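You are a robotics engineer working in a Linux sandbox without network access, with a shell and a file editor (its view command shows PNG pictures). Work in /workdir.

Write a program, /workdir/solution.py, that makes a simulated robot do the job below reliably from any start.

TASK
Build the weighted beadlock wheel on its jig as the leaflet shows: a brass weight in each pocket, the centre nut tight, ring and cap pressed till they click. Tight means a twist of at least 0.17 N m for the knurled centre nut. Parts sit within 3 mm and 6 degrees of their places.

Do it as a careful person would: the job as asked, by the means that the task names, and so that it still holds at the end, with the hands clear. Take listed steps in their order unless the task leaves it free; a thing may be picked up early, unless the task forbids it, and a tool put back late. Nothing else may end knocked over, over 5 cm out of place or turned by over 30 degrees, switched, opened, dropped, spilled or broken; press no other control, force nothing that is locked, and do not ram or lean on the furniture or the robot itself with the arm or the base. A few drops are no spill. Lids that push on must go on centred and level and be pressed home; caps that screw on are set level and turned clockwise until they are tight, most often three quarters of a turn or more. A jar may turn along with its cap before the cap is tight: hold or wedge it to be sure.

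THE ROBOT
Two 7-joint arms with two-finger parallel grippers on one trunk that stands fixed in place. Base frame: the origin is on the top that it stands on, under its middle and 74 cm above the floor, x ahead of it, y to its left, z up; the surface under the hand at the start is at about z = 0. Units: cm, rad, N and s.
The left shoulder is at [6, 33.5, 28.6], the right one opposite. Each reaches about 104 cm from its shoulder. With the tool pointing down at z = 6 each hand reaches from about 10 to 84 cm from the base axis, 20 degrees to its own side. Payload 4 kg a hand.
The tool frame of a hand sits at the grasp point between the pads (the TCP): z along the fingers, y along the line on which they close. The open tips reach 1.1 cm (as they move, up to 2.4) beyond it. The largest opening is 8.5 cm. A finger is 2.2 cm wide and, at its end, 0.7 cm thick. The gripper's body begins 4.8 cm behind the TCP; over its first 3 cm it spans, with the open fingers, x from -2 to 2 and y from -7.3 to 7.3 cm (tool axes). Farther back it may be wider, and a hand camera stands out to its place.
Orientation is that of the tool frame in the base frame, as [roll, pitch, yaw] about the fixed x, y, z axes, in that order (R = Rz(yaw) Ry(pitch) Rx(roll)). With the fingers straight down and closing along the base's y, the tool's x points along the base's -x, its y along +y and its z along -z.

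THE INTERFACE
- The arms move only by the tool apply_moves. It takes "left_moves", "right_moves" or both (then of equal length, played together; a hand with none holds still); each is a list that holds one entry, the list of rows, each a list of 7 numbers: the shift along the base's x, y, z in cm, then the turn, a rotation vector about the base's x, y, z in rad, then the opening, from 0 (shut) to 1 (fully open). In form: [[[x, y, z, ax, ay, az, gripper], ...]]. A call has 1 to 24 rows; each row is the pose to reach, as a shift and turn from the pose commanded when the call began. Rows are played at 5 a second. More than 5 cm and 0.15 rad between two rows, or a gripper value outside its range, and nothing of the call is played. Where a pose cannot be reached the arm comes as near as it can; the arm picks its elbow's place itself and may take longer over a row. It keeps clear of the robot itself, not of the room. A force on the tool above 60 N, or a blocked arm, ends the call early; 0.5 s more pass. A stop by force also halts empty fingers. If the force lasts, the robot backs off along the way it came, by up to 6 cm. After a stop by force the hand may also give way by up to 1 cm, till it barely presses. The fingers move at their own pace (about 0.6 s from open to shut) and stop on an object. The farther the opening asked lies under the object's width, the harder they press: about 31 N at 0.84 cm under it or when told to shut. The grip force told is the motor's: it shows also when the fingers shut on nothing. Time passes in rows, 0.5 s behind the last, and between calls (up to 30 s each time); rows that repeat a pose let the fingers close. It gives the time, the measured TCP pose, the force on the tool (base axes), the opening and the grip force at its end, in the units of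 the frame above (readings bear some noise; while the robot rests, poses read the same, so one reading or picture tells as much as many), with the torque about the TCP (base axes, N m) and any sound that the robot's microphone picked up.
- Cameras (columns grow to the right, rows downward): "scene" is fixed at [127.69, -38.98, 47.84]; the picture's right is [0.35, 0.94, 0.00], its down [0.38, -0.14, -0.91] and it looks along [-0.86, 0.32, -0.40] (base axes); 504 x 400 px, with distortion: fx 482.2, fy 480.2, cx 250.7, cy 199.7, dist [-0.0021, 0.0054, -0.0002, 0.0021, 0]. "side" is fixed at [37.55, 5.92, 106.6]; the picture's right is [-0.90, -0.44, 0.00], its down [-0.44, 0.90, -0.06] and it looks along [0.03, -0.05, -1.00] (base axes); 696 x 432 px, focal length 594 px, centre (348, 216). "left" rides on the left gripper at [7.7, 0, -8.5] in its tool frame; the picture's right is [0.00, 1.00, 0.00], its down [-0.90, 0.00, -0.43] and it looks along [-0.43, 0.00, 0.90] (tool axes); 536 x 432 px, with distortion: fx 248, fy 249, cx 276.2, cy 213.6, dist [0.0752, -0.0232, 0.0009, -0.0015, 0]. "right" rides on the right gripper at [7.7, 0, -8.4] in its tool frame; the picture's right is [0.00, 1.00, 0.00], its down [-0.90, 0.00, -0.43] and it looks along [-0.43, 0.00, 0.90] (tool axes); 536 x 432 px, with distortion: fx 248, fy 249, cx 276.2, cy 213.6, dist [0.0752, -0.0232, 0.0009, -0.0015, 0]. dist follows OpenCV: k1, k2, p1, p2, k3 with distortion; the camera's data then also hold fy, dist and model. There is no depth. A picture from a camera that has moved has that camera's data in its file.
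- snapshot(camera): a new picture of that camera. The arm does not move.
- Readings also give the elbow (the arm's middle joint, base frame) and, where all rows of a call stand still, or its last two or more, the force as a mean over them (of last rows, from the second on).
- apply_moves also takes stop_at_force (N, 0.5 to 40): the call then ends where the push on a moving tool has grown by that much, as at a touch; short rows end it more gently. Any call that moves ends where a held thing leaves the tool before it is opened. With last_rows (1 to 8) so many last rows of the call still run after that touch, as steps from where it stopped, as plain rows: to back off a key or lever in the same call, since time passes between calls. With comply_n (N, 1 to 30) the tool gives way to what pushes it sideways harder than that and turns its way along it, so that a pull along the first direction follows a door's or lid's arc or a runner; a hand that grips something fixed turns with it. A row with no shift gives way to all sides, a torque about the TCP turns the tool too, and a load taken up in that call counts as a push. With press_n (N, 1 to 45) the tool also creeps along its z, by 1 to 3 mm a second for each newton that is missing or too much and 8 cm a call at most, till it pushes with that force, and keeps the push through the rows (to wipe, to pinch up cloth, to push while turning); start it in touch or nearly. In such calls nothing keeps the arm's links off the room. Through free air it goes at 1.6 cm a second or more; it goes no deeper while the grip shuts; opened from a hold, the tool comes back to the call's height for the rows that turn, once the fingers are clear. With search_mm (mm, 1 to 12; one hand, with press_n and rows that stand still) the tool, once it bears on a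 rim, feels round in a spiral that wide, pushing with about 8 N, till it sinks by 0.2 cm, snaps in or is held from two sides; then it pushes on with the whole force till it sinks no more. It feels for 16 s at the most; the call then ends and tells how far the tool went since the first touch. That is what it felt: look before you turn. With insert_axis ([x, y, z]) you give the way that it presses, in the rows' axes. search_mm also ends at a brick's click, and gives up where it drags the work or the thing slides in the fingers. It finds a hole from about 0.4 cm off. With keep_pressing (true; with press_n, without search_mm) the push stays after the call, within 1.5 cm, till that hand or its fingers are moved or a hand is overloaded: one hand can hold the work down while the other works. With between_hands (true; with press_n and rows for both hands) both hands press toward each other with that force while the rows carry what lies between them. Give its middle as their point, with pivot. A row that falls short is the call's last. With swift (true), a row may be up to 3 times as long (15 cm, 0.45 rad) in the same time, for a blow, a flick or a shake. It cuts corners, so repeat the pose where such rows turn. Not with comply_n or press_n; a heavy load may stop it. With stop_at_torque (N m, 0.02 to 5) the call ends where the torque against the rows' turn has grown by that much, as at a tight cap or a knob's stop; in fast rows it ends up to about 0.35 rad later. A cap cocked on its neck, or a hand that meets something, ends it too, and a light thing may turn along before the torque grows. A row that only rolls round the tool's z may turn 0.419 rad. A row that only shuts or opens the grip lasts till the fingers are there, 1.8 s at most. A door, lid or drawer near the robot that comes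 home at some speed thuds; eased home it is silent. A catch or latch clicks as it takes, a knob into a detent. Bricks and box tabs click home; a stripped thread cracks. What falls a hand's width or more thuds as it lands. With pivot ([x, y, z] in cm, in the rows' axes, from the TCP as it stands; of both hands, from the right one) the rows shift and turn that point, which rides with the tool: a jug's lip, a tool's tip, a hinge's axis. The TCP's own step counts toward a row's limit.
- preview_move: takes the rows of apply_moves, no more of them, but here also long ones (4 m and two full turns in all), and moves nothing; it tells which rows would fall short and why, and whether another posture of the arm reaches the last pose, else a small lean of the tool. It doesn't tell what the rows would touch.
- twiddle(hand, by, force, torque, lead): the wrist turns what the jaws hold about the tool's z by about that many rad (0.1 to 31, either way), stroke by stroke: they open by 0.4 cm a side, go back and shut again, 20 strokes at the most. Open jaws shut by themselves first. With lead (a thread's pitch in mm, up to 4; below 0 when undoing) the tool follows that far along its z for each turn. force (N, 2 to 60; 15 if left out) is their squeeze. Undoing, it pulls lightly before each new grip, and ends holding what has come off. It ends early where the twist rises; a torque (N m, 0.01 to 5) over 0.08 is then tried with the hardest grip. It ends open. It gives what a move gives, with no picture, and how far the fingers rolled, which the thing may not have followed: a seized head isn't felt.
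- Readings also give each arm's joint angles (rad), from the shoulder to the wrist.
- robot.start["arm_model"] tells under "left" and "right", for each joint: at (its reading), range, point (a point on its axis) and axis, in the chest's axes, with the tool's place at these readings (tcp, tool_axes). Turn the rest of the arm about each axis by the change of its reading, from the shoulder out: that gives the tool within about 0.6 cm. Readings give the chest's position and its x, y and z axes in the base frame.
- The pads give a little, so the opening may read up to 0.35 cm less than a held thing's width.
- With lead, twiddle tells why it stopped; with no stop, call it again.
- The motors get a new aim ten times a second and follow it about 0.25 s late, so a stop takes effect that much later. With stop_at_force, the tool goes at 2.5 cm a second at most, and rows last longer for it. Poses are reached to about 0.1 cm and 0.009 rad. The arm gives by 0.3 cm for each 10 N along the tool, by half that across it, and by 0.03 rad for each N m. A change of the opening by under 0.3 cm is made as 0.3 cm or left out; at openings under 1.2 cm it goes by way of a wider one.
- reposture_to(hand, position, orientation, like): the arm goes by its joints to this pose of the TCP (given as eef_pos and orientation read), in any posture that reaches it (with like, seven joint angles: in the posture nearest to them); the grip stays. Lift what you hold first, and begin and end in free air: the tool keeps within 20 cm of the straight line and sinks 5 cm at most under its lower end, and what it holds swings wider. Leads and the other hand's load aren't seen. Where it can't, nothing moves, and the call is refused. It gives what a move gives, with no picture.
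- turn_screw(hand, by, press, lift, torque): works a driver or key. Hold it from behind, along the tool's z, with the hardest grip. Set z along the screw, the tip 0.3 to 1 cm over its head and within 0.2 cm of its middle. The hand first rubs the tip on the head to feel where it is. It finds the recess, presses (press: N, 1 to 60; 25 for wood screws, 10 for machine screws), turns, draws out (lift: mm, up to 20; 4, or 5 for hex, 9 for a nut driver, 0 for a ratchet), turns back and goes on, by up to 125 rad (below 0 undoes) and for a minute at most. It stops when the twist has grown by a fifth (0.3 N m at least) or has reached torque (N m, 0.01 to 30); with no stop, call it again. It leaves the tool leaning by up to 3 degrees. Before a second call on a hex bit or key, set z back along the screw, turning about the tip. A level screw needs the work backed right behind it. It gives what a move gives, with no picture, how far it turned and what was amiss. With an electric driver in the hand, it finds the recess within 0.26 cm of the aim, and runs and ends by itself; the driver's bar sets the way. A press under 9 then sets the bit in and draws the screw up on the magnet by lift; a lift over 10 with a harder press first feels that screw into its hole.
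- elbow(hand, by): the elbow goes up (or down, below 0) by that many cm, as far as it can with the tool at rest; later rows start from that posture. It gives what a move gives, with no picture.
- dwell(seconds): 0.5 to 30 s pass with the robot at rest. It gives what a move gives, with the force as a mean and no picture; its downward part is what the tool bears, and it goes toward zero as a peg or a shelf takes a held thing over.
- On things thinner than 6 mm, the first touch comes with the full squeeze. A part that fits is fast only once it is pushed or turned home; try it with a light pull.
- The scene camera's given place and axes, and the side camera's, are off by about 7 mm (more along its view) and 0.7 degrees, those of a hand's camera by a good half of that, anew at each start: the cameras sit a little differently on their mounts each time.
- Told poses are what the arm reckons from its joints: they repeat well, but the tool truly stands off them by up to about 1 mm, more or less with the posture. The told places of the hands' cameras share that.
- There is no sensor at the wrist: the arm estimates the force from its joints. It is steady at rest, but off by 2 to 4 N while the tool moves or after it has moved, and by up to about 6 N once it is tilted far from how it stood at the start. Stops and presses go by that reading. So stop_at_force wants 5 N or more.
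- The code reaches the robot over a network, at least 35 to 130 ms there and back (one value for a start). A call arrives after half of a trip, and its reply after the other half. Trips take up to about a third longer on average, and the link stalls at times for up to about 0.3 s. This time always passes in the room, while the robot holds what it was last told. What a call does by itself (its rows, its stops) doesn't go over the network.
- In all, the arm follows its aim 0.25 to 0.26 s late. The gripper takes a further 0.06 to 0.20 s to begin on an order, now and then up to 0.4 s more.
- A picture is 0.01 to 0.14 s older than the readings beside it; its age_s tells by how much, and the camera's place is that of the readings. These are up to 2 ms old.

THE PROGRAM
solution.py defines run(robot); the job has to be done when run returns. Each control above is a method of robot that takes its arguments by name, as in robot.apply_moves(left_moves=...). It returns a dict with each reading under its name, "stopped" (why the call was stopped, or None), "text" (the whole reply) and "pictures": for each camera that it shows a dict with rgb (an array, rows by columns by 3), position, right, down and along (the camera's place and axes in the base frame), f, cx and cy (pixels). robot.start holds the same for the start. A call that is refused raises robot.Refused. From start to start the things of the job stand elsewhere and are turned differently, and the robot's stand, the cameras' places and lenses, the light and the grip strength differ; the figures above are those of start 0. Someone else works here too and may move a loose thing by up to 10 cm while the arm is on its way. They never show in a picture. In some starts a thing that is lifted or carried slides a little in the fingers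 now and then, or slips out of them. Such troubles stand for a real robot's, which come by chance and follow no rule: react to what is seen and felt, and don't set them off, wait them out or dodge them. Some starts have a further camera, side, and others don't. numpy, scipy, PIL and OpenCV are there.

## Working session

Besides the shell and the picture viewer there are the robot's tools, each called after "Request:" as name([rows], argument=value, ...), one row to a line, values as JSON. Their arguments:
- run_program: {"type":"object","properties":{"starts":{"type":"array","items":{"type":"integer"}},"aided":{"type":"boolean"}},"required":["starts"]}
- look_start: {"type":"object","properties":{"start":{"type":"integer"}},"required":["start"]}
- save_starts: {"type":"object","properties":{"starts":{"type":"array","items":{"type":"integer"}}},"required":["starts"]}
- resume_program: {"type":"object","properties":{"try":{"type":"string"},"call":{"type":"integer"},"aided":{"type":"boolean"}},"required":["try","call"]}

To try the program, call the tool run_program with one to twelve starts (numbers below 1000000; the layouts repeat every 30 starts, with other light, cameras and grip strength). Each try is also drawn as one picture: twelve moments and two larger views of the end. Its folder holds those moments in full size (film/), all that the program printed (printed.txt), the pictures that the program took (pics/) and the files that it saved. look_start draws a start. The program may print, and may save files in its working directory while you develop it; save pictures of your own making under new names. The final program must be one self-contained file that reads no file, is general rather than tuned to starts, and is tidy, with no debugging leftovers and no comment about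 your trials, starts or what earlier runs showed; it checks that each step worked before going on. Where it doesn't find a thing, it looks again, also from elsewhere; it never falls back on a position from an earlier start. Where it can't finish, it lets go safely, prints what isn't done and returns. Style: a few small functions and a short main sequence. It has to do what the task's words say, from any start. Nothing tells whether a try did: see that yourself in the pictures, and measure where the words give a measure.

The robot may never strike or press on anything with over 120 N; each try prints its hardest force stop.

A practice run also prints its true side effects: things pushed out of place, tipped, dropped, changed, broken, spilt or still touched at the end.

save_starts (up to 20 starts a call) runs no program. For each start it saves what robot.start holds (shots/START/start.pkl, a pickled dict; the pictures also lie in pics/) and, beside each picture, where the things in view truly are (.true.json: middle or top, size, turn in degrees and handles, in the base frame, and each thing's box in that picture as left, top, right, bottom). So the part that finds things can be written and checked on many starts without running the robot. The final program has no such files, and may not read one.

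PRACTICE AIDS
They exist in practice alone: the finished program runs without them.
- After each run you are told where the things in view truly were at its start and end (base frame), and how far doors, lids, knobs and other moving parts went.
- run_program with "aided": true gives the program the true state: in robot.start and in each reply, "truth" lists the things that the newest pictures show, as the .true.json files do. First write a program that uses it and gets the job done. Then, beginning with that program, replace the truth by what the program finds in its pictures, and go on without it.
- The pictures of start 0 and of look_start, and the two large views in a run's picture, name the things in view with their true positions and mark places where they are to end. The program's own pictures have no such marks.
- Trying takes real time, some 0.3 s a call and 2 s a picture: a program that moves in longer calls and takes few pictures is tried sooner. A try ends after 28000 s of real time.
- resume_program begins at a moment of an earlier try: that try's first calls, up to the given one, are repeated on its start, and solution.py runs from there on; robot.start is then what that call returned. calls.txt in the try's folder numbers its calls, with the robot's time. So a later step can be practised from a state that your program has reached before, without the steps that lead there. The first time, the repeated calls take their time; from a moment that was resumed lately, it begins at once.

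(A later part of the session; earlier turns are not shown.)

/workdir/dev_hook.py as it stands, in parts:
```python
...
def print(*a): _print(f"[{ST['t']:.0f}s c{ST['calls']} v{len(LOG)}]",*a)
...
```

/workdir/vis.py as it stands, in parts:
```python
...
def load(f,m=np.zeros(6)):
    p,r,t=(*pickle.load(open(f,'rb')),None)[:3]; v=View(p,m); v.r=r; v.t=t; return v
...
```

Request:
run_program(starts=[400,402,405,407,409,411,413,416,419,421,424,428], aided=false)

```text
start 400: the program ran to its end; ended at 958 s after 501 calls; force stops 0; side effects: none; picture: runs/051_start400/film.png
truly, at the start (base frame, cm): hex hub middle [39.4, 12.0, 3.9], turned -141.0 degrees; brass disc middle [45.3, -27.6, 0.4], turned -147.0 degrees; inner rim middle [40.8, 2.1, 0.9], turned -16.0 degrees; trail tyre middle [14.1, 14.9, 1.9], turned 66.0 degrees; retaining plate middle [16.1, -9.0, 0.6], turned -153.0 degrees; spoked outer rim middle [61.7, -0.7, 0.6], turned 76.0 degrees; brass weight middle [18.0, -2.3, 1.1], turned -150.0 degrees; brass weight middle [47.6, -13.9, 1.1], turned -22.0 degrees; brass weight middle [38.9, -19.4, 1.1], turned -122.0 degrees; brass weight middle [48.7, -7.1, 1.9], turned -5.0 degrees; brass weight middle [24.1, 4.6, 1.1], turned -154.0 degrees; brass weight middle [26.4, -14.4, 1.1], turned 67.0 degrees; beadlock ring middle [66.4, 9.6, 2.5], turned 7.0 degrees; knurled centre nut middle [62.1, -7.2, 0.8], turned 157.0 degrees; hub cap middle [68.6, -23.8, 0.6], turned 45.0 degrees; leaflet middle [52.8, 27.3, 13.3], turned 1.0 degrees
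truly, at the end (base frame, cm): hex hub middle [45.0, -4.5, 6.1], turned -125.0 degrees; brass disc middle [45.0, -4.5, 3.6], turned -122.0 degrees; inner rim middle [45.0, -4.5, 4.9], turned -82.0 degrees; trail tyre middle [45.1, -4.5, 6.3], turned 16.0 degrees; retaining plate middle [45.0, -4.5, 7.1], turned -127.0 degrees; spoked outer rim middle [45.0, -4.5, 8.4], turned 75.0 degrees; brass weight middle [43.6, -3.9, 5.5], turned -55.0 degrees; brass weight middle [44.8, -3.0, 5.5], turned 48.0 degrees; brass weight middle [46.5, -5.1, 5.5], turned -173.0 degrees; brass weight middle [43.8, -5.4, 5.5], turned 42.0 degrees; brass weight middle [45.3, -6.0, 5.5], turned 66.0 degrees; brass weight middle [46.3, -3.6, 5.5], turned 68.0 degrees; beadlock ring middle [45.0, -4.5, 8.9], turned -44.0 degrees; knurled centre nut middle [45.0, -4.5, 9.7], turned 123.0 degrees; hub cap middle [45.0, -4.5, 10.7], turned 73.0 degrees; leaflet middle [52.8, 27.3, 13.3], turned 1.0 degrees
The wheel is built.

start 402: the program ran to its end; ended at 1122 s after 589 calls; force stops 0; side effects: none; picture: runs/051_start402/film.png
truly, at the start (base frame, cm): hex hub middle [29.5, -9.7, 3.9], turned 98.0 degrees; brass disc middle [23.1, -8.1, 0.4], turned 177.0 degrees; inner rim middle [21.4, 1.7, 0.9], turned -16.0 degrees; trail tyre middle [37.5, 28.6, 1.9], turned -88.0 degrees; retaining plate middle [41.2, 18.9, 0.6], turned -90.0 degrees; spoked outer rim middle [21.2, -32.3, 0.6], turned -13.0 degrees; brass weight middle [23.4, 8.8, 1.1], turned 168.0 degrees; brass weight middle [15.1, 10.4, 1.1], turned -140.0 degrees; brass weight middle [20.9, 19.2, 1.1], turned 82.0 degrees; brass weight middle [40.9, 9.7, 1.1], turned -7.0 degrees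; brass weight middle [32.4, 39.2, 1.1], turned -176.0 degrees; brass weight middle [31.8, 2.0, 1.9], turned -171.0 degrees; beadlock ring middle [42.9, -16.8, 2.5], turned -94.0 degrees; knurled centre nut middle [28.6, -16.7, 0.8], turned 128.0 degrees; hub cap middle [43.9, -36.1, 0.6], turned -115.0 degrees; ring rest middle [43.2, -12.6, 1.1], turned -94.0 degrees
truly, at the end (base frame, cm): hex hub middle [30.5, 0.0, 6.1], turned 146.0 degrees; brass disc middle [30.5, 0.0, 3.6], turned 154.0 degrees; inner rim middle [30.5, 0.0, 4.9], turned -6.0 degrees; trail tyre middle [30.5, 0.0, 6.3], turned -138.0 degrees; retaining plate middle [30.5, 0.0, 7.1], turned -119.0 degrees; spoked outer rim middle [30.5, -0.1, 8.4], turned 24.0 degrees; brass weight middle [31.4, 1.2, 5.5], turned 155.0 degrees; brass weight middle [29.0, 0.1, 5.5], turned -38.0 degrees; brass weight middle [29.6, -1.3, 5.5], turned 65.0 degrees; brass weight middle [29.9, 1.3, 5.5], turned 57.0 degrees; brass weight middle [31.2, -1.5, 5.5], turned 101.0 degrees; brass weight middle [32.1, -0.2, 5.5], turned 127.0 degrees; beadlock ring middle [30.5, -0.1, 8.9], turned -70.0 degrees; knurled centre nut middle [30.5, 0.0, 9.7], turned 116.0 degrees; hub cap middle [30.5, 0.0, 10.7], turned -57.0 degrees
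Trying again, as the outer rim slipped out of the fingers.
The wheel is built.

start 405: the program ran to its end; ended at 991 s after 500 calls; force stops 0; side effects: none; picture: runs/051_start405/film.png
truly, at the start (base frame, cm): hex hub middle [27.7, -28.9, 3.9], turned -119.0 degrees; brass disc middle [15.6, -5.9, 0.4], turned 98.0 degrees; inner rim middle [42.0, -8.9, 0.9], turned 119.0 degrees; trail tyre middle [39.2, 27.7, 1.9], turned -171.0 degrees; retaining plate middle [12.8, 4.5, 0.6], turned 57.0 degrees; spoked outer rim middle [36.2, -49.1, 0.6], turned 72.0 degrees; brass weight middle [29.2, -18.2, 1.1], turned -146.0 degrees; brass weight middle [19.1, -13.4, 1.1], turned 157.0 degrees; brass weight middle [16.3, 22.4, 1.1], turned 78.0 degrees; brass weight middle [36.8, -1.3, 1.1], turned 99.0 degrees; brass weight middle [27.9, -8.8, 1.9], turned -92.0 degrees; brass weight middle [27.2, 19.3, 1.1], turned 151.0 degrees; beadlock ring middle [39.1, -31.1, 2.5], turned -69.0 degrees; knurled centre nut middle [22.5, -23.3, 0.8], turned 149.0 degrees; hub cap middle [24.8, -4.0, 0.6], turned -160.0 degrees; leaflet middle [60.5, -15.7, 13.3], turned -88.0 degrees
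truly, at the end (base frame, cm): hex hub middle [30.5, -10.0, 6.1], turned -93.0 degrees; brass disc middle [30.5, -10.0, 3.6], turned 109.0 degrees; inner rim middle [30.5, -10.0, 4.9], turned 105.0 degrees; trail tyre middle [30.4, -10.0, 6.3], turned 130.0 degrees; retaining plate middle [30.5, -10.0, 7.1], turned 60.0 degrees; spoked outer rim middle [30.5, -10.0, 8.4], turned 139.0 degrees; brass weight middle [31.5, -8.9, 5.5], turned -134.0 degrees; brass weight middle [29.0, -9.6, 5.5], turned 41.0 degrees; brass weight middle [32.0, -10.4, 5.5], turned 18.0 degrees; brass weight middle [30.9, -11.5, 5.5], turned -18.0 degrees; brass weight middle [30.1, -8.5, 5.5], turned 64.0 degrees; brass weight middle [29.4, -11.1, 5.5], turned 122.0 degrees; beadlock ring middle [30.5, -10.0, 8.9], turned 32.0 degrees; knurled centre nut middle [30.5, -10.0, 9.7], turned 137.0 degrees; hub cap middle [30.5, -10.0, 10.7], turned 111.0 degrees
The wheel is built.

start 407: the program ran to its end; ended at 1103 s after 590 calls; force stops 0; side effects: none; picture: runs/051_start407/film.png
truly, at the start (base frame, cm): hex hub middle [40.0, -15.0, 3.9], turned -2.0 degrees; brass disc middle [54.2, -8.1, 0.4], turned -32.0 degrees; inner rim middle [40.4, 8.5, 0.9], turned 47.0 degrees; trail tyre middle [17.5, 7.9, 1.9], turned 96.0 degrees; retaining plate middle [9.0, -15.7, 0.6], turned -41.0 degrees; spoked outer rim middle [75.3, 9.5, 0.6], turned 66.0 degrees; brass weight middle [54.7, -7.5, 1.8], turned 104.0 degrees; brass weight middle [44.7, -1.3, 1.9], turned 151.0 degrees; brass weight middle [18.3, -18.4, 1.1], turned 158.0 degrees; brass weight middle [31.0, -12.7, 1.1], turned 112.0 degrees; brass weight middle [55.6, -21.8, 1.1], turned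 160.0 degrees; brass weight middle [60.9, -10.0, 1.1], turned 69.0 degrees; beadlock ring middle [62.0, 7.7, 2.5], turned -4.0 degrees; knurled centre nut middle [61.0, -17.4, 0.8], turned 83.0 degrees; hub cap middle [73.1, -11.9, 0.6], turned 5.0 degrees; leaflet middle [43.8, 28.5, 13.3], turned 2.0 degrees
truly, at the end (base frame, cm): hex hub middle [45.0, -4.5, 6.1], turned 55.0 degrees; brass disc middle [45.0, -4.5, 3.6], turned -39.0 degrees; inner rim middle [45.0, -4.5, 4.9], turned 22.0 degrees; trail tyre middle [45.0, -4.5, 6.3], turned 113.0 degrees; retaining plate middle [45.0, -4.5, 7.1], turned 0.0 degrees; spoked outer rim middle [45.0, -4.5, 8.4], turned -27.0 degrees; brass weight middle [46.4, -4.0, 5.5], turned -171.0 degrees; brass weight middle [43.6, -5.1, 5.5], turned 7.0 degrees; beadlock ring middle [45.0, -4.5, 8.9], turned -67.0 degrees; knurled centre nut middle [45.0, -4.5, 9.7], turned 76.0 degrees; hub cap middle [45.0, -4.5, 10.7], turned 7.0 degrees; leaflet middle [43.8, 28.5, 13.3], turned 2.0 degrees; ring rest middle [57.8, 8.0, 1.1], turned -4.0 degrees
Trying again, as the fingers missed the cap.
The wheel is built.

start 409: the program ran to its end; ended at 1181 s after 629 calls; force stops 0; side effects: none; picture: runs/051_start409/film.png
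truly, at the start (base frame, cm): hex hub middle [19.3, -5.2, 3.9], turned -77.0 degrees; brass disc middle [17.7, 4.2, 0.4], turned -33.0 degrees; inner rim middle [15.5, -15.4, 0.9], turned 7.0 degrees; trail tyre middle [39.0, 26.8, 1.9], turned -90.0 degrees; retaining plate middle [9.2, 10.4, 0.6], turned -65.0 degrees; spoked outer rim middle [32.2, -7.4, 0.6], turned -77.0 degrees; brass weight middle [53.4, 27.4, 1.1], turned -155.0 degrees; brass weight middle [19.6, 33.8, 1.1], turned 77.0 degrees; brass weight middle [40.5, -2.8, 1.1], turned -178.0 degrees; brass weight middle [37.9, 6.5, 1.1], turned 122.0 degrees; brass weight middle [41.7, 14.0, 1.1], turned -56.0 degrees; brass weight middle [14.1, 16.5, 1.1], turned 178.0 degrees; beadlock ring middle [44.3, -17.1, 2.5], turned -86.0 degrees; knurled centre nut middle [39.7, -31.5, 0.8], turned 135.0 degrees; hub cap middle [33.4, -15.4, 0.6], turned -28.0 degrees; ring rest middle [44.0, -12.9, 1.1], turned -86.0 degrees
truly, at the end (base frame, cm): hex hub middle [30.5, 0.0, 6.1], turned -95.0 degrees; brass disc middle [30.5, 0.0, 3.6], turned -58.0 degrees; inner rim middle [30.5, 0.0, 4.9], turned 23.0 degrees; trail tyre middle [30.5, 0.0, 6.3], turned -138.0 degrees; retaining plate middle [30.5, 0.0, 7.1], turned -103.0 degrees; spoked outer rim middle [30.5, 0.0, 8.4], turned -56.0 degrees; brass weight middle [30.3, -1.5, 5.5], turned -151.0 degrees; brass weight middle [29.1, -0.6, 5.5], turned -11.0 degrees; brass weight middle [31.7, -0.9, 5.5], turned 66.0 degrees; brass weight middle [31.9, 0.7, 5.5], turned 102.0 degrees; brass weight middle [30.7, 1.6, 5.5], turned -18.0 degrees; beadlock ring middle [30.5, 0.0, 8.9], turned -129.0 degrees; knurled centre nut middle [30.5, 0.0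, 9.7], turned 152.0 degrees; hub cap middle [30.5, 0.0, 10.7], turned -6.0 degrees
Trying again, as the weight did not go down to its seat.
The wheel is built.

start 411: the program ran to its end; ended at 1335 s after 675 calls; force stops 0; side effects: none; picture: runs/051_start411/film.png
truly, at the start (base frame, cm): hex hub middle [31.1, -14.9, 3.9], turned 89.0 degrees; brass disc middle [36.9, -7.2, 0.4], turned 38.0 degrees; inner rim middle [37.4, 8.4, 0.9], turned -119.0 degrees; trail tyre middle [37.7, 29.9, 1.9], turned -46.0 degrees; retaining plate middle [13.3, 11.8, 0.6], turned -78.0 degrees; spoked outer rim middle [2.2, -19.2, 0.6], turned 25.0 degrees; brass weight middle [23.6, -1.0, 1.9], turned 120.0 degrees; brass weight middle [30.7, 0.2, 1.1], turned 129.0 degrees; brass weight middle [40.4, 15.2, 1.1], turned 165.0 degrees; brass weight middle [17.7, -19.1, 1.1], turned -55.0 degrees; brass weight middle [6.4, 10.5, 1.1], turned -83.0 degrees; brass weight middle [26.3, 21.4, 1.1], turned -161.0 degrees; beadlock ring middle [28.7, -29.7, 2.5], turned -64.0 degrees; knurled centre nut middle [16.4, -37.4, 0.8], turned 162.0 degrees; hub cap middle [36.5, -26.2, 0.6], turned -105.0 degrees; leaflet middle [57.8, -4.7, 13.3], turned -98.0 degrees
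truly, at the end (base frame, cm): hex hub middle [25.5, -5.0, 6.1], turned 145.0 degrees; brass disc middle [25.5, -5.0, 3.6], turned 45.0 degrees; inner rim middle [25.5, -5.0, 4.9], turned -127.0 degrees; trail tyre middle [25.5, -5.0, 6.3], turned -127.0 degrees; retaining plate middle [25.5, -5.0, 7.1], turned -105.0 degrees; spoked outer rim middle [25.5, -5.0, 8.4], turned 86.0 degrees; brass weight middle [24.0, -4.9, 5.5], turned -153.0 degrees; brass weight middle [24.9, -3.6, 5.5], turned -167.0 degrees; brass weight middle [24.6, -6.3, 5.5], turned 155.0 degrees; brass weight middle [27.0, -5.3, 5.5], turned 26.0 degrees; brass weight middle [26.1, -6.5, 5.5], turned 124.0 degrees; brass weight middle [26.4, -3.9, 5.5], turned 177.0 degrees; beadlock ring middle [25.5, -5.0, 8.9], turned -57.0 degrees; knurled centre nut middle [25.5, -5.0, 9.7], turned 176.0 degrees; hub cap middle [25.5, -5.0, 10.7], turned -63.0 degrees
Trying again, as the tyre slipped out of the fingers.
Trying again, as the nut slipped out of the fingers.
The wheel is built.

start 413: the program ran to its end; ended at 1152 s after 640 calls; force stops 0; side effects: none; picture: runs/051_start413/film.png
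truly, at the start (base frame, cm): hex hub middle [25.9, -16.7, 3.9], turned -33.0 degrees; brass disc middle [37.8, -51.0, 0.4], turned -99.0 degrees; inner rim middle [42.1, -13.9, 0.9], turned -61.0 degrees; trail tyre middle [15.0, 18.7, 1.9], turned 134.0 degrees; retaining plate middle [18.3, -4.2, 0.6], turned 158.0 degrees; spoked outer rim middle [19.1, -14.1, 0.6], turned -71.0 degrees; brass weight middle [12.2, -17.5, 1.1], turned 4.0 degrees; brass weight middle [24.3, -21.7, 1.1], turned 73.0 degrees; brass weight middle [42.8, 5.7, 1.1], turned 55.0 degrees; brass weight middle [32.9, -26.7, 1.1], turned 132.0 degrees; brass weight middle [30.2, -12.9, 1.1], turned -38.0 degrees; brass weight middle [44.2, -26.6, 1.1], turned 157.0 degrees; beadlock ring middle [38.5, -42.2, 2.5], turned -75.0 degrees; knurled centre nut middle [24.7, -52.4, 0.8], turned 162.0 degrees; hub cap middle [27.7, -44.8, 0.6], turned 8.0 degrees; leaflet middle [59.8, -19.5, 13.3], turned -97.0 degrees
truly, at the end (base frame, cm): hex hub middle [30.5, -20.0, 6.1], turned -35.0 degrees; brass disc middle [30.5, -20.0, 3.6], turned -36.0 degrees; inner rim middle [30.5, -20.1, 4.9], turned -73.0 degrees; trail tyre middle [30.5, -20.1, 6.3], turned 157.0 degrees; retaining plate middle [30.5, -20.0, 7.1], turned 120.0 degrees; spoked outer rim middle [30.5, -20.1, 8.4], turned -67.0 degrees; beadlock ring middle [30.5, -20.1, 8.9], turned 19.0 degrees; knurled centre nut middle [30.5, -20.0, 9.7], turned -157.0 degrees; hub cap middle [30.5, -20.0, 10.7], turned 64.0 degrees; ring rest middle [37.4, -38.1, 1.1], turned -75.0 degrees
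Trying again, as the ring did not go down to its seat.
The wheel is built.

start 416: the program ran to its end; ended at 954 s after 504 calls; force stops 0; side effects: none; picture: runs/051_start416/film.png
truly, at the start (base frame, cm): hex hub middle [43.8, -31.3, 3.9], turned -41.0 degrees; brass disc middle [40.5, 9.6, 0.4], turned 97.0 degrees; inner rim middle [18.5, 2.5, 0.9], turned -114.0 degrees; trail tyre middle [26.2, 36.1, 1.9], turned -83.0 degrees; retaining plate middle [41.0, 25.8, 0.6], turned -18.0 degrees; spoked outer rim middle [24.3, -22.5, 0.6], turned -117.0 degrees; brass weight middle [14.8, -4.2, 1.1], turned 73.0 degrees; brass weight middle [40.9, -4.3, 1.1], turned -1.0 degrees; brass weight middle [27.0, -11.9, 1.1], turned -151.0 degrees; brass weight middle [20.9, 21.2, 1.1], turned 178.0 degrees; brass weight middle [22.3, -10.9, 1.1], turned 72.0 degrees; brass weight middle [35.0, 30.8, 1.1], turned -106.0 degrees; beadlock ring middle [39.2, -21.1, 2.5], turned -78.0 degrees; knurled centre nut middle [31.2, -9.2, 0.8], turned 18.0 degrees; hub cap middle [45.2, -9.3, 0.6], turned -172.0 degrees; weight block middle [29.2, 16.0, 0.6], turned -90.0 degrees
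truly, at the end (base frame, cm): hex hub middle [30.5, 0.0, 6.1], turned 26.0 degrees; brass disc middle [30.5, 0.0, 3.6], turned 94.0 degrees; inner rim middle [30.5, 0.0, 4.9], turned -137.0 degrees; trail tyre middle [30.5, -0.1, 6.3], turned -78.0 degrees; retaining plate middle [30.5, 0.0, 7.1], turned -66.0 degrees; spoked outer rim middle [30.5, 0.0, 8.4], turned -104.0 degrees; brass weight middle [30.1, 1.5, 5.5], turned 74.0 degrees; brass weight middle [29.3, -1.1, 5.5], turned 143.0 degrees; brass weight middle [30.8, -1.6, 5.5], turned -178.0 degrees; beadlock ring middle [30.5, 0.0, 8.9], turned -125.0 degrees; knurled centre nut middle [30.5, 0.0, 9.7], turned -2.0 degrees; hub cap middle [30.5, 0.0, 10.7], turned -159.0 degrees
The wheel is built.

start 419: the program ran to its end; ended at 1105 s after 581 calls; force stops 0; side effects: none; picture: runs/051_start419/film.png
truly, at the start (base frame, cm): hex hub middle [26.6, -41.5, 3.9], turned -19.0 degrees; brass disc middle [25.0, 4.8, 0.4], turned 167.0 degrees; inner rim middle [41.2, 4.9, 0.9], turned 156.0 degrees; trail tyre middle [45.1, 28.7, 1.9], turned 77.0 degrees; retaining plate middle [15.0, 24.3, 0.6], turned -83.0 degrees; spoked outer rim middle [38.8, -35.9, 0.6], turned -120.0 degrees; brass weight middle [33.2, -0.2, 1.9], turned -17.0 degrees; brass weight middle [30.1, -8.1, 1.1], turned -104.0 degrees; brass weight middle [22.3, 11.4, 1.1], turned -88.0 degrees; brass weight middle [40.6, -2.2, 1.1], turned -71.0 degrees; brass weight middle [30.3, 3.2, 1.9], turned -11.0 degrees; brass weight middle [36.5, 15.5, 1.1], turned -98.0 degrees; beadlock ring middle [41.4, -19.7, 2.5], turned -83.0 degrees; knurled centre nut middle [32.3, -13.7, 0.8], turned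 -43.0 degrees; hub cap middle [18.2, -11.5, 0.6], turned -128.0 degrees; leaflet middle [61.4, -4.4, 13.3], turned -80.0 degrees
truly, at the end (base frame, cm): hex hub middle [30.5, 0.0, 6.1], turned 29.0 degrees; brass disc middle [30.5, 0.0, 3.6], turned 93.0 degrees; inner rim middle [30.5, 0.0, 4.9], turned 156.0 degrees; trail tyre middle [30.4, 0.0, 6.3], turned 25.0 degrees; retaining plate middle [30.5, 0.0, 7.1], turned -33.0 degrees; spoked outer rim middle [30.4, 0.0, 8.4], turned -67.0 degrees; brass weight middle [31.7, 0.9, 5.5], turned 2.0 degrees; brass weight middle [31.8, -0.6, 5.5], turned -172.0 degrees; brass weight middle [29.2, -0.9, 5.5], turned -120.0 degrees; brass weight middle [30.3, 1.5, 5.5], turned -20.0 degrees; brass weight middle [29.0, 0.6, 5.5], turned 55.0 degrees; brass weight middle [30.6, -1.5, 5.5], turned 123.0 degrees; beadlock ring middle [30.4, 0.0, 8.9], turned 34.0 degrees; knurled centre nut middle [30.5, 0.0, 9.7], turned -47.0 degrees; hub cap middle [30.5, 0.0, 10.7], turned -102.0 degrees
The wheel is built.

start 421: the program ran to its end; ended at 1164 s after 577 calls; force stops 0; side effects: none; picture: runs/051_start421/film.png
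truly, at the start (base frame, cm): hex hub middle [27.4, -23.0, 3.9], turned 37.0 degrees; brass disc middle [21.8, -9.6, 0.4], turned 115.0 degrees; inner rim middle [38.3, -21.7, 0.9], turned 73.0 degrees; trail tyre middle [46.9, 19.4, 1.9], turned 101.0 degrees; retaining plate middle [31.2, 21.7, 0.6], turned 92.0 degrees; spoked outer rim middle [26.7, -54.8, 0.6], turned 178.0 degrees; brass weight middle [26.1, 17.3, 1.1], turned 63.0 degrees; brass weight middle [11.2, 2.7, 1.1], turned -51.0 degrees; brass weight middle [35.6, -6.9, 1.1], turned -157.0 degrees; brass weight middle [41.1, -4.0, 1.1], turned -11.0 degrees; brass weight middle [43.9, -7.5, 1.1], turned -147.0 degrees; brass weight middle [43.8, -29.3, 1.1], turned 31.0 degrees; beadlock ring middle [35.1, -40.5, 2.5], turned -78.0 degrees; knurled centre nut middle [22.5, -24.1, 0.8], turned -131.0 degrees; hub cap middle [19.4, -42.4, 0.6], turned -81.0 degrees; ring rest middle [34.2, -36.4, 1.1], turned -78.0 degrees
truly, at the end (base frame, cm): hex hub middle [30.5, -15.0, 6.1], turned 90.0 degrees; brass disc middle [30.5, -15.0, 3.6], turned 113.0 degrees; inner rim middle [30.5, -15.1, 4.9], turned 82.0 degrees; trail tyre middle [30.5, -15.1, 6.3], turned 51.0 degrees; retaining plate middle [30.5, -15.0, 7.1], turned -33.0 degrees; spoked outer rim middle [30.5, -15.1, 8.4], turned -109.0 degrees; brass weight middle [29.1, -15.7, 5.5], turned 56.0 degrees; brass weight middle [30.3, -16.6, 5.5], turned -144.0 degrees; brass weight middle [30.7, -13.6, 5.5], turned -106.0 degrees; brass weight middle [29.3, -14.2, 5.5], turned 85.0 degrees; brass weight middle [31.9, -14.5, 5.5], turned -160.0 degrees; brass weight middle [31.7, -16.1, 5.5], turned -7.0 degrees; beadlock ring middle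 [30.5, -15.1, 8.9], turned 36.0 degrees; knurled centre nut middle [30.5, -15.0, 9.7], turned -129.0 degrees; hub cap middle [30.5, -15.0, 10.7], turned -64.0 degrees; ring rest middle [34.2, -36.4, 1.1], turned -78.0 degrees
Trying again, as the plate slipped out of the fingers.
The wheel is built.

start 424: the program ran to its end; ended at 1221 s after 563 calls; force stops 0; side effects: none; picture: runs/051_start424/film.png
truly, at the start (base frame, cm): hex hub middle [31.4, -3.2, 4.7], turned 86.0 degrees; brass disc middle [28.4, -25.6, 0.4], turned 73.0 degrees; inner rim middle [20.6, -8.4, 0.9], turned -152.0 degrees; trail tyre middle [39.0, 37.2, 1.9], turned 101.0 degrees; retaining plate middle [15.9, 18.7, 0.6], turned 97.0 degrees; spoked outer rim middle [20.3, 1.7, 0.6], turned 163.0 degrees; brass weight middle [40.3, -8.3, 1.1], turned -99.0 degrees; brass weight middle [34.7, 8.0, 1.1], turned 78.0 degrees; brass weight middle [17.7, 34.0, 1.1], turned 86.0 degrees; brass weight middle [7.0, 13.0, 1.1], turned -68.0 degrees; brass weight middle [46.2, 18.6, 1.1], turned -99.0 degrees; brass weight middle [45.7, 3.0, 1.1], turned -29.0 degrees; beadlock ring middle [40.3, -24.3, 2.5], turned -95.0 degrees; knurled centre nut middle [21.5, -25.5, 0.8], turned -16.0 degrees; hub cap middle [38.9, 3.0, 0.6], turned 54.0 degrees; ring rest middle [40.7, -20.1, 1.1], turned -95.0 degrees
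truly, at the end (base frame, cm): hex hub middle [30.5, 0.0, 6.1], turned 87.0 degrees; brass disc middle [30.5, 0.0, 3.6], turned 82.0 degrees; inner rim middle [30.5, 0.0, 4.9], turned -80.0 degrees; trail tyre middle [30.6, 0.0, 6.3], turned 35.0 degrees; retaining plate middle [30.5, 0.0, 7.1], turned 64.0 degrees; spoked outer rim middle [30.5, 0.0, 8.4], turned -101.0 degrees; beadlock ring middle [30.5, 0.0, 8.9], turned -116.0 degrees; knurled centre nut middle [30.5, 0.0, 9.7], turned -27.0 degrees; hub cap middle [30.5, 0.0, 10.7], turned -1.0 degrees
Trying again, as the inner rim has moved.
The wheel is built.

start 428: the program ran to its end; ended at 1116 s after 555 calls; force stops 0; side effects: none; picture: runs/051_start428/film.png
truly, at the start (base frame, cm): hex hub middle [51.6, -23.8, 3.9], turned -70.0 degrees; brass disc middle [10.1, -20.4, 0.4], turned 51.0 degrees; inner rim middle [35.0, 46.1, 0.9], turned -71.0 degrees; trail tyre middle [41.9, 30.5, 1.9], turned -87.0 degrees; retaining plate middle [17.6, 41.0, 0.6], turned 40.0 degrees; spoked outer rim middle [26.2, 2.7, 0.6], turned -153.0 degrees; brass weight middle [24.7, 44.5, 1.1], turned 66.0 degrees; brass weight middle [39.9, 2.4, 1.1], turned -12.0 degrees; brass weight middle [32.7, 27.6, 1.1], turned -114.0 degrees; brass weight middle [34.9, -1.1, 1.1], turned -173.0 degrees; brass weight middle [23.9, 24.3, 1.1], turned -147.0 degrees; brass weight middle [33.0, 20.9, 1.1], turned 91.0 degrees; beadlock ring middle [40.1, -16.4, 2.5], turned -81.0 degrees; knurled centre nut middle [26.4, -12.3, 0.8], turned 160.0 degrees; hub cap middle [47.4, -13.6, 0.6], turned 32.0 degrees; leaflet middle [60.9, 14.6, 13.3], turned -90.0 degrees
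truly, at the end (base frame, cm): hex hub middle [30.5, 10.0, 6.1], turned 26.0 degrees; brass disc middle [30.6, 10.0, 3.6], turned 75.0 degrees; inner rim middle [30.5, 10.0, 4.9], turned -142.0 degrees; trail tyre middle [30.5, 10.0, 6.3], turned -128.0 degrees; retaining plate middle [30.6, 10.0, 7.1], turned -70.0 degrees; spoked outer rim middle [30.5, 10.0, 8.4], turned -90.0 degrees; brass weight middle [30.7, 8.5, 5.5], turned -138.0 degrees; brass weight middle [29.1, 10.6, 5.5], turned 103.0 degrees; brass weight middle [31.9, 9.4, 5.5], turned -123.0 degrees; brass weight middle [30.3, 11.5, 5.5], turned -117.0 degrees; brass weight middle [31.7, 11.0, 5.5], turned -133.0 degrees; brass weight middle [29.3, 9.1, 5.5], turned -21.0 degrees; beadlock ring middle [30.5, 10.0, 8.9], turned -56.0 degrees; knurled centre nut middle [30.5, 10.0, 9.7], turned 156.0 degrees; hub cap middle [30.5, 10.0, 10.7], turned 36.0 degrees
The wheel is built.
```

```bash
cd /workdir && ls runs/051_start413 && ls runs/051_start413/pics | head -4 && cat runs/051_start413/pics/$(ls runs/051_start413/pics | grep json | head -1) | head -c 600; echo; head -3 runs/051_start413/calls.txt; cut -d' ' -f4- runs/051_start413/calls.txt | sort | uniq -c | sort -rn | head; cat runs/051_start413/printed.txt | cut -c1-200 | head
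```

```text
calls.txt
film
film.png
pics
printed.txt
solution.py
000_left.json
000_left.png
000_right.json
000_right.png
{"position": [46.5, -2.88, 38.58], "right": [0.0, 1.0, -0.0003], "down": [0.902, 0.0001, 0.4317], "along": [0.4317, -0.0002, -0.902], "f": 248.0, "cx": 276.2, "cy": 213.6, "fy": 249.0, "dist": [0.0752, -0.0232, 0.0009, -0.0015, 0], "model": "radial", "age_s": 0.075}
1 5.3 s apply_moves
2 7.0 s apply_moves
3 12.6 s apply_moves
    508 apply_moves
    127 snapshot
      5 twiddle
Trying again, as the ring did not go down to its seat.
The wheel is built.
```

View /workdir/runs/051_start413/film.png

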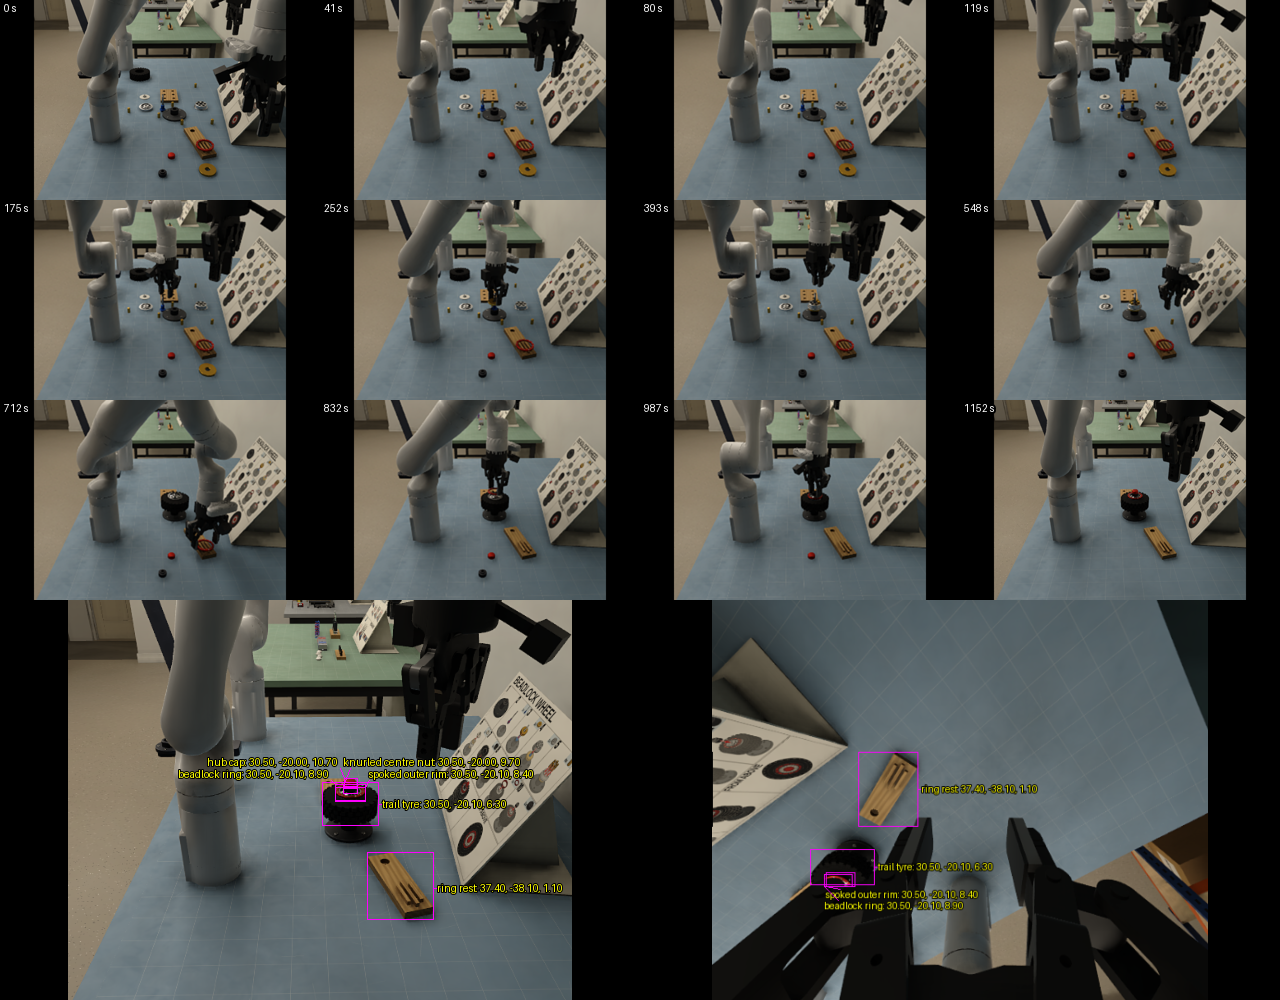

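```bash
cd /workdir && ls runs/051_start413/pics | wc -l; ls runs/051_start413/pics | tail -3; cat > t_k.py <<'E'
import glob,json,sys,numpy as np,cv2,re
J={400:(45,-4.5),402:(30.5,0),405:(30.5,-10),407:(45,-4.5),409:(30.5,0),411:(25.5,-5),413:(30.5,-20),416:(30.5,0),419:(30.5,0),421:(30.5,-15),424:(30.5,0),428:(30.5,10)}
if len(sys.argv)>2: J=eval(sys.argv[2])
ims=[]
for s,j in J.items():
    best=None
    for f in sorted(glob.glob(f'runs/{sys.argv[1]}_start{s}/pics/*.json')):
        if 'true' in f: continue
        c=json.load(open(f)); p=np.array(c['position'])
        if np.hypot(*(p[:2]-j))<0.6 and abs(p[2]-21.5)<0.8: best=f,c
    if not best: print(s,'none'); continue
    f,c=best; im=cv2.imread(f[:-5]+'.png'); d=np.array([*j,6.6])-c['position']; l=np.array([d@c['right'],d@c['down'],d@c['along']])
    u,v=c['f']*l[0]/l[2]+c['cx'],c['f']*l[1]/l[2]+c['cy']; z=2
    o=cv2.warpAffine(im,np.array([[z,0,z*(70-u)],[0,z,z*(70-v)]],float),(280,280),flags=cv2.INTER_CUBIC)
    cv2.putText(o,str(s),(5,22),0,0.7,(0,255,255),2); ims.append(o)
ims+=[ims[0]*0]*(-len(ims)%4)
cv2.imwrite('pics/a.png',np.vstack([np.hstack(ims[i:i+4]) for i in range(0,len(ims),4)]))
E
python t_k.py 051
```

```text
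262
681_right.png
684_right.json
684_right.png
```

View /workdir/pics/a.png

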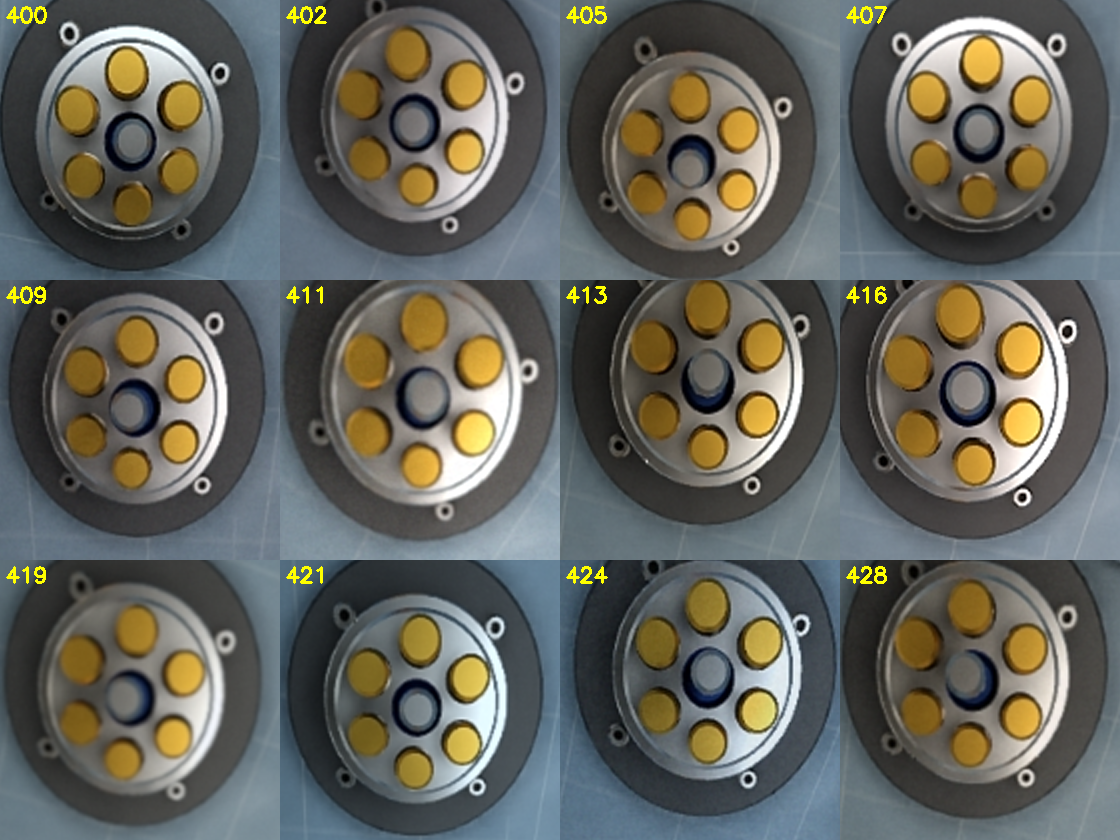

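```bash
cd /workdir && for d in runs/051_*; do cmp solution.py $d/solution.py; done; echo "compared $(ls -d runs/051_* | wc -l)"; grep -n -E "^(import|from) " solution.py; grep -n "print(" solution.py; cat runs/051_*/printed.txt | sort | uniq -c
```

```text
compared 12
2:from contextlib import suppress
3:from dataclasses import dataclass, field
4:from functools import cache, cached_property
5:from heapq import heapify, heappop, heappush
6:from itertools import islice, product
8:import cv2
9:import numpy as np
10:from scipy import ndimage
11:from scipy.optimize import least_squares
12:from scipy.spatial.distance import cdist
13:from scipy.spatial.transform import Rotation
1594:                print(f'Trying again, as {trouble}.')
1623:        print('The wheel is built.')
1625:        print(f'Stopped, as {trouble}. Not done: {", ".join(bench.missing())}.')
     12 The wheel is built.
      1 Trying again, as the fingers missed the cap.
      1 Trying again, as the inner rim has moved.
      1 Trying again, as the nut slipped out of the fingers.
      1 Trying again, as the outer rim slipped out of the fingers.
      1 Trying again, as the plate slipped out of the fingers.
      1 Trying again, as the ring did not go down to its seat.
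      1 Trying again, as the tyre slipped out of the fingers.
      1 Trying again, as the weight did not go down to its seat.
```

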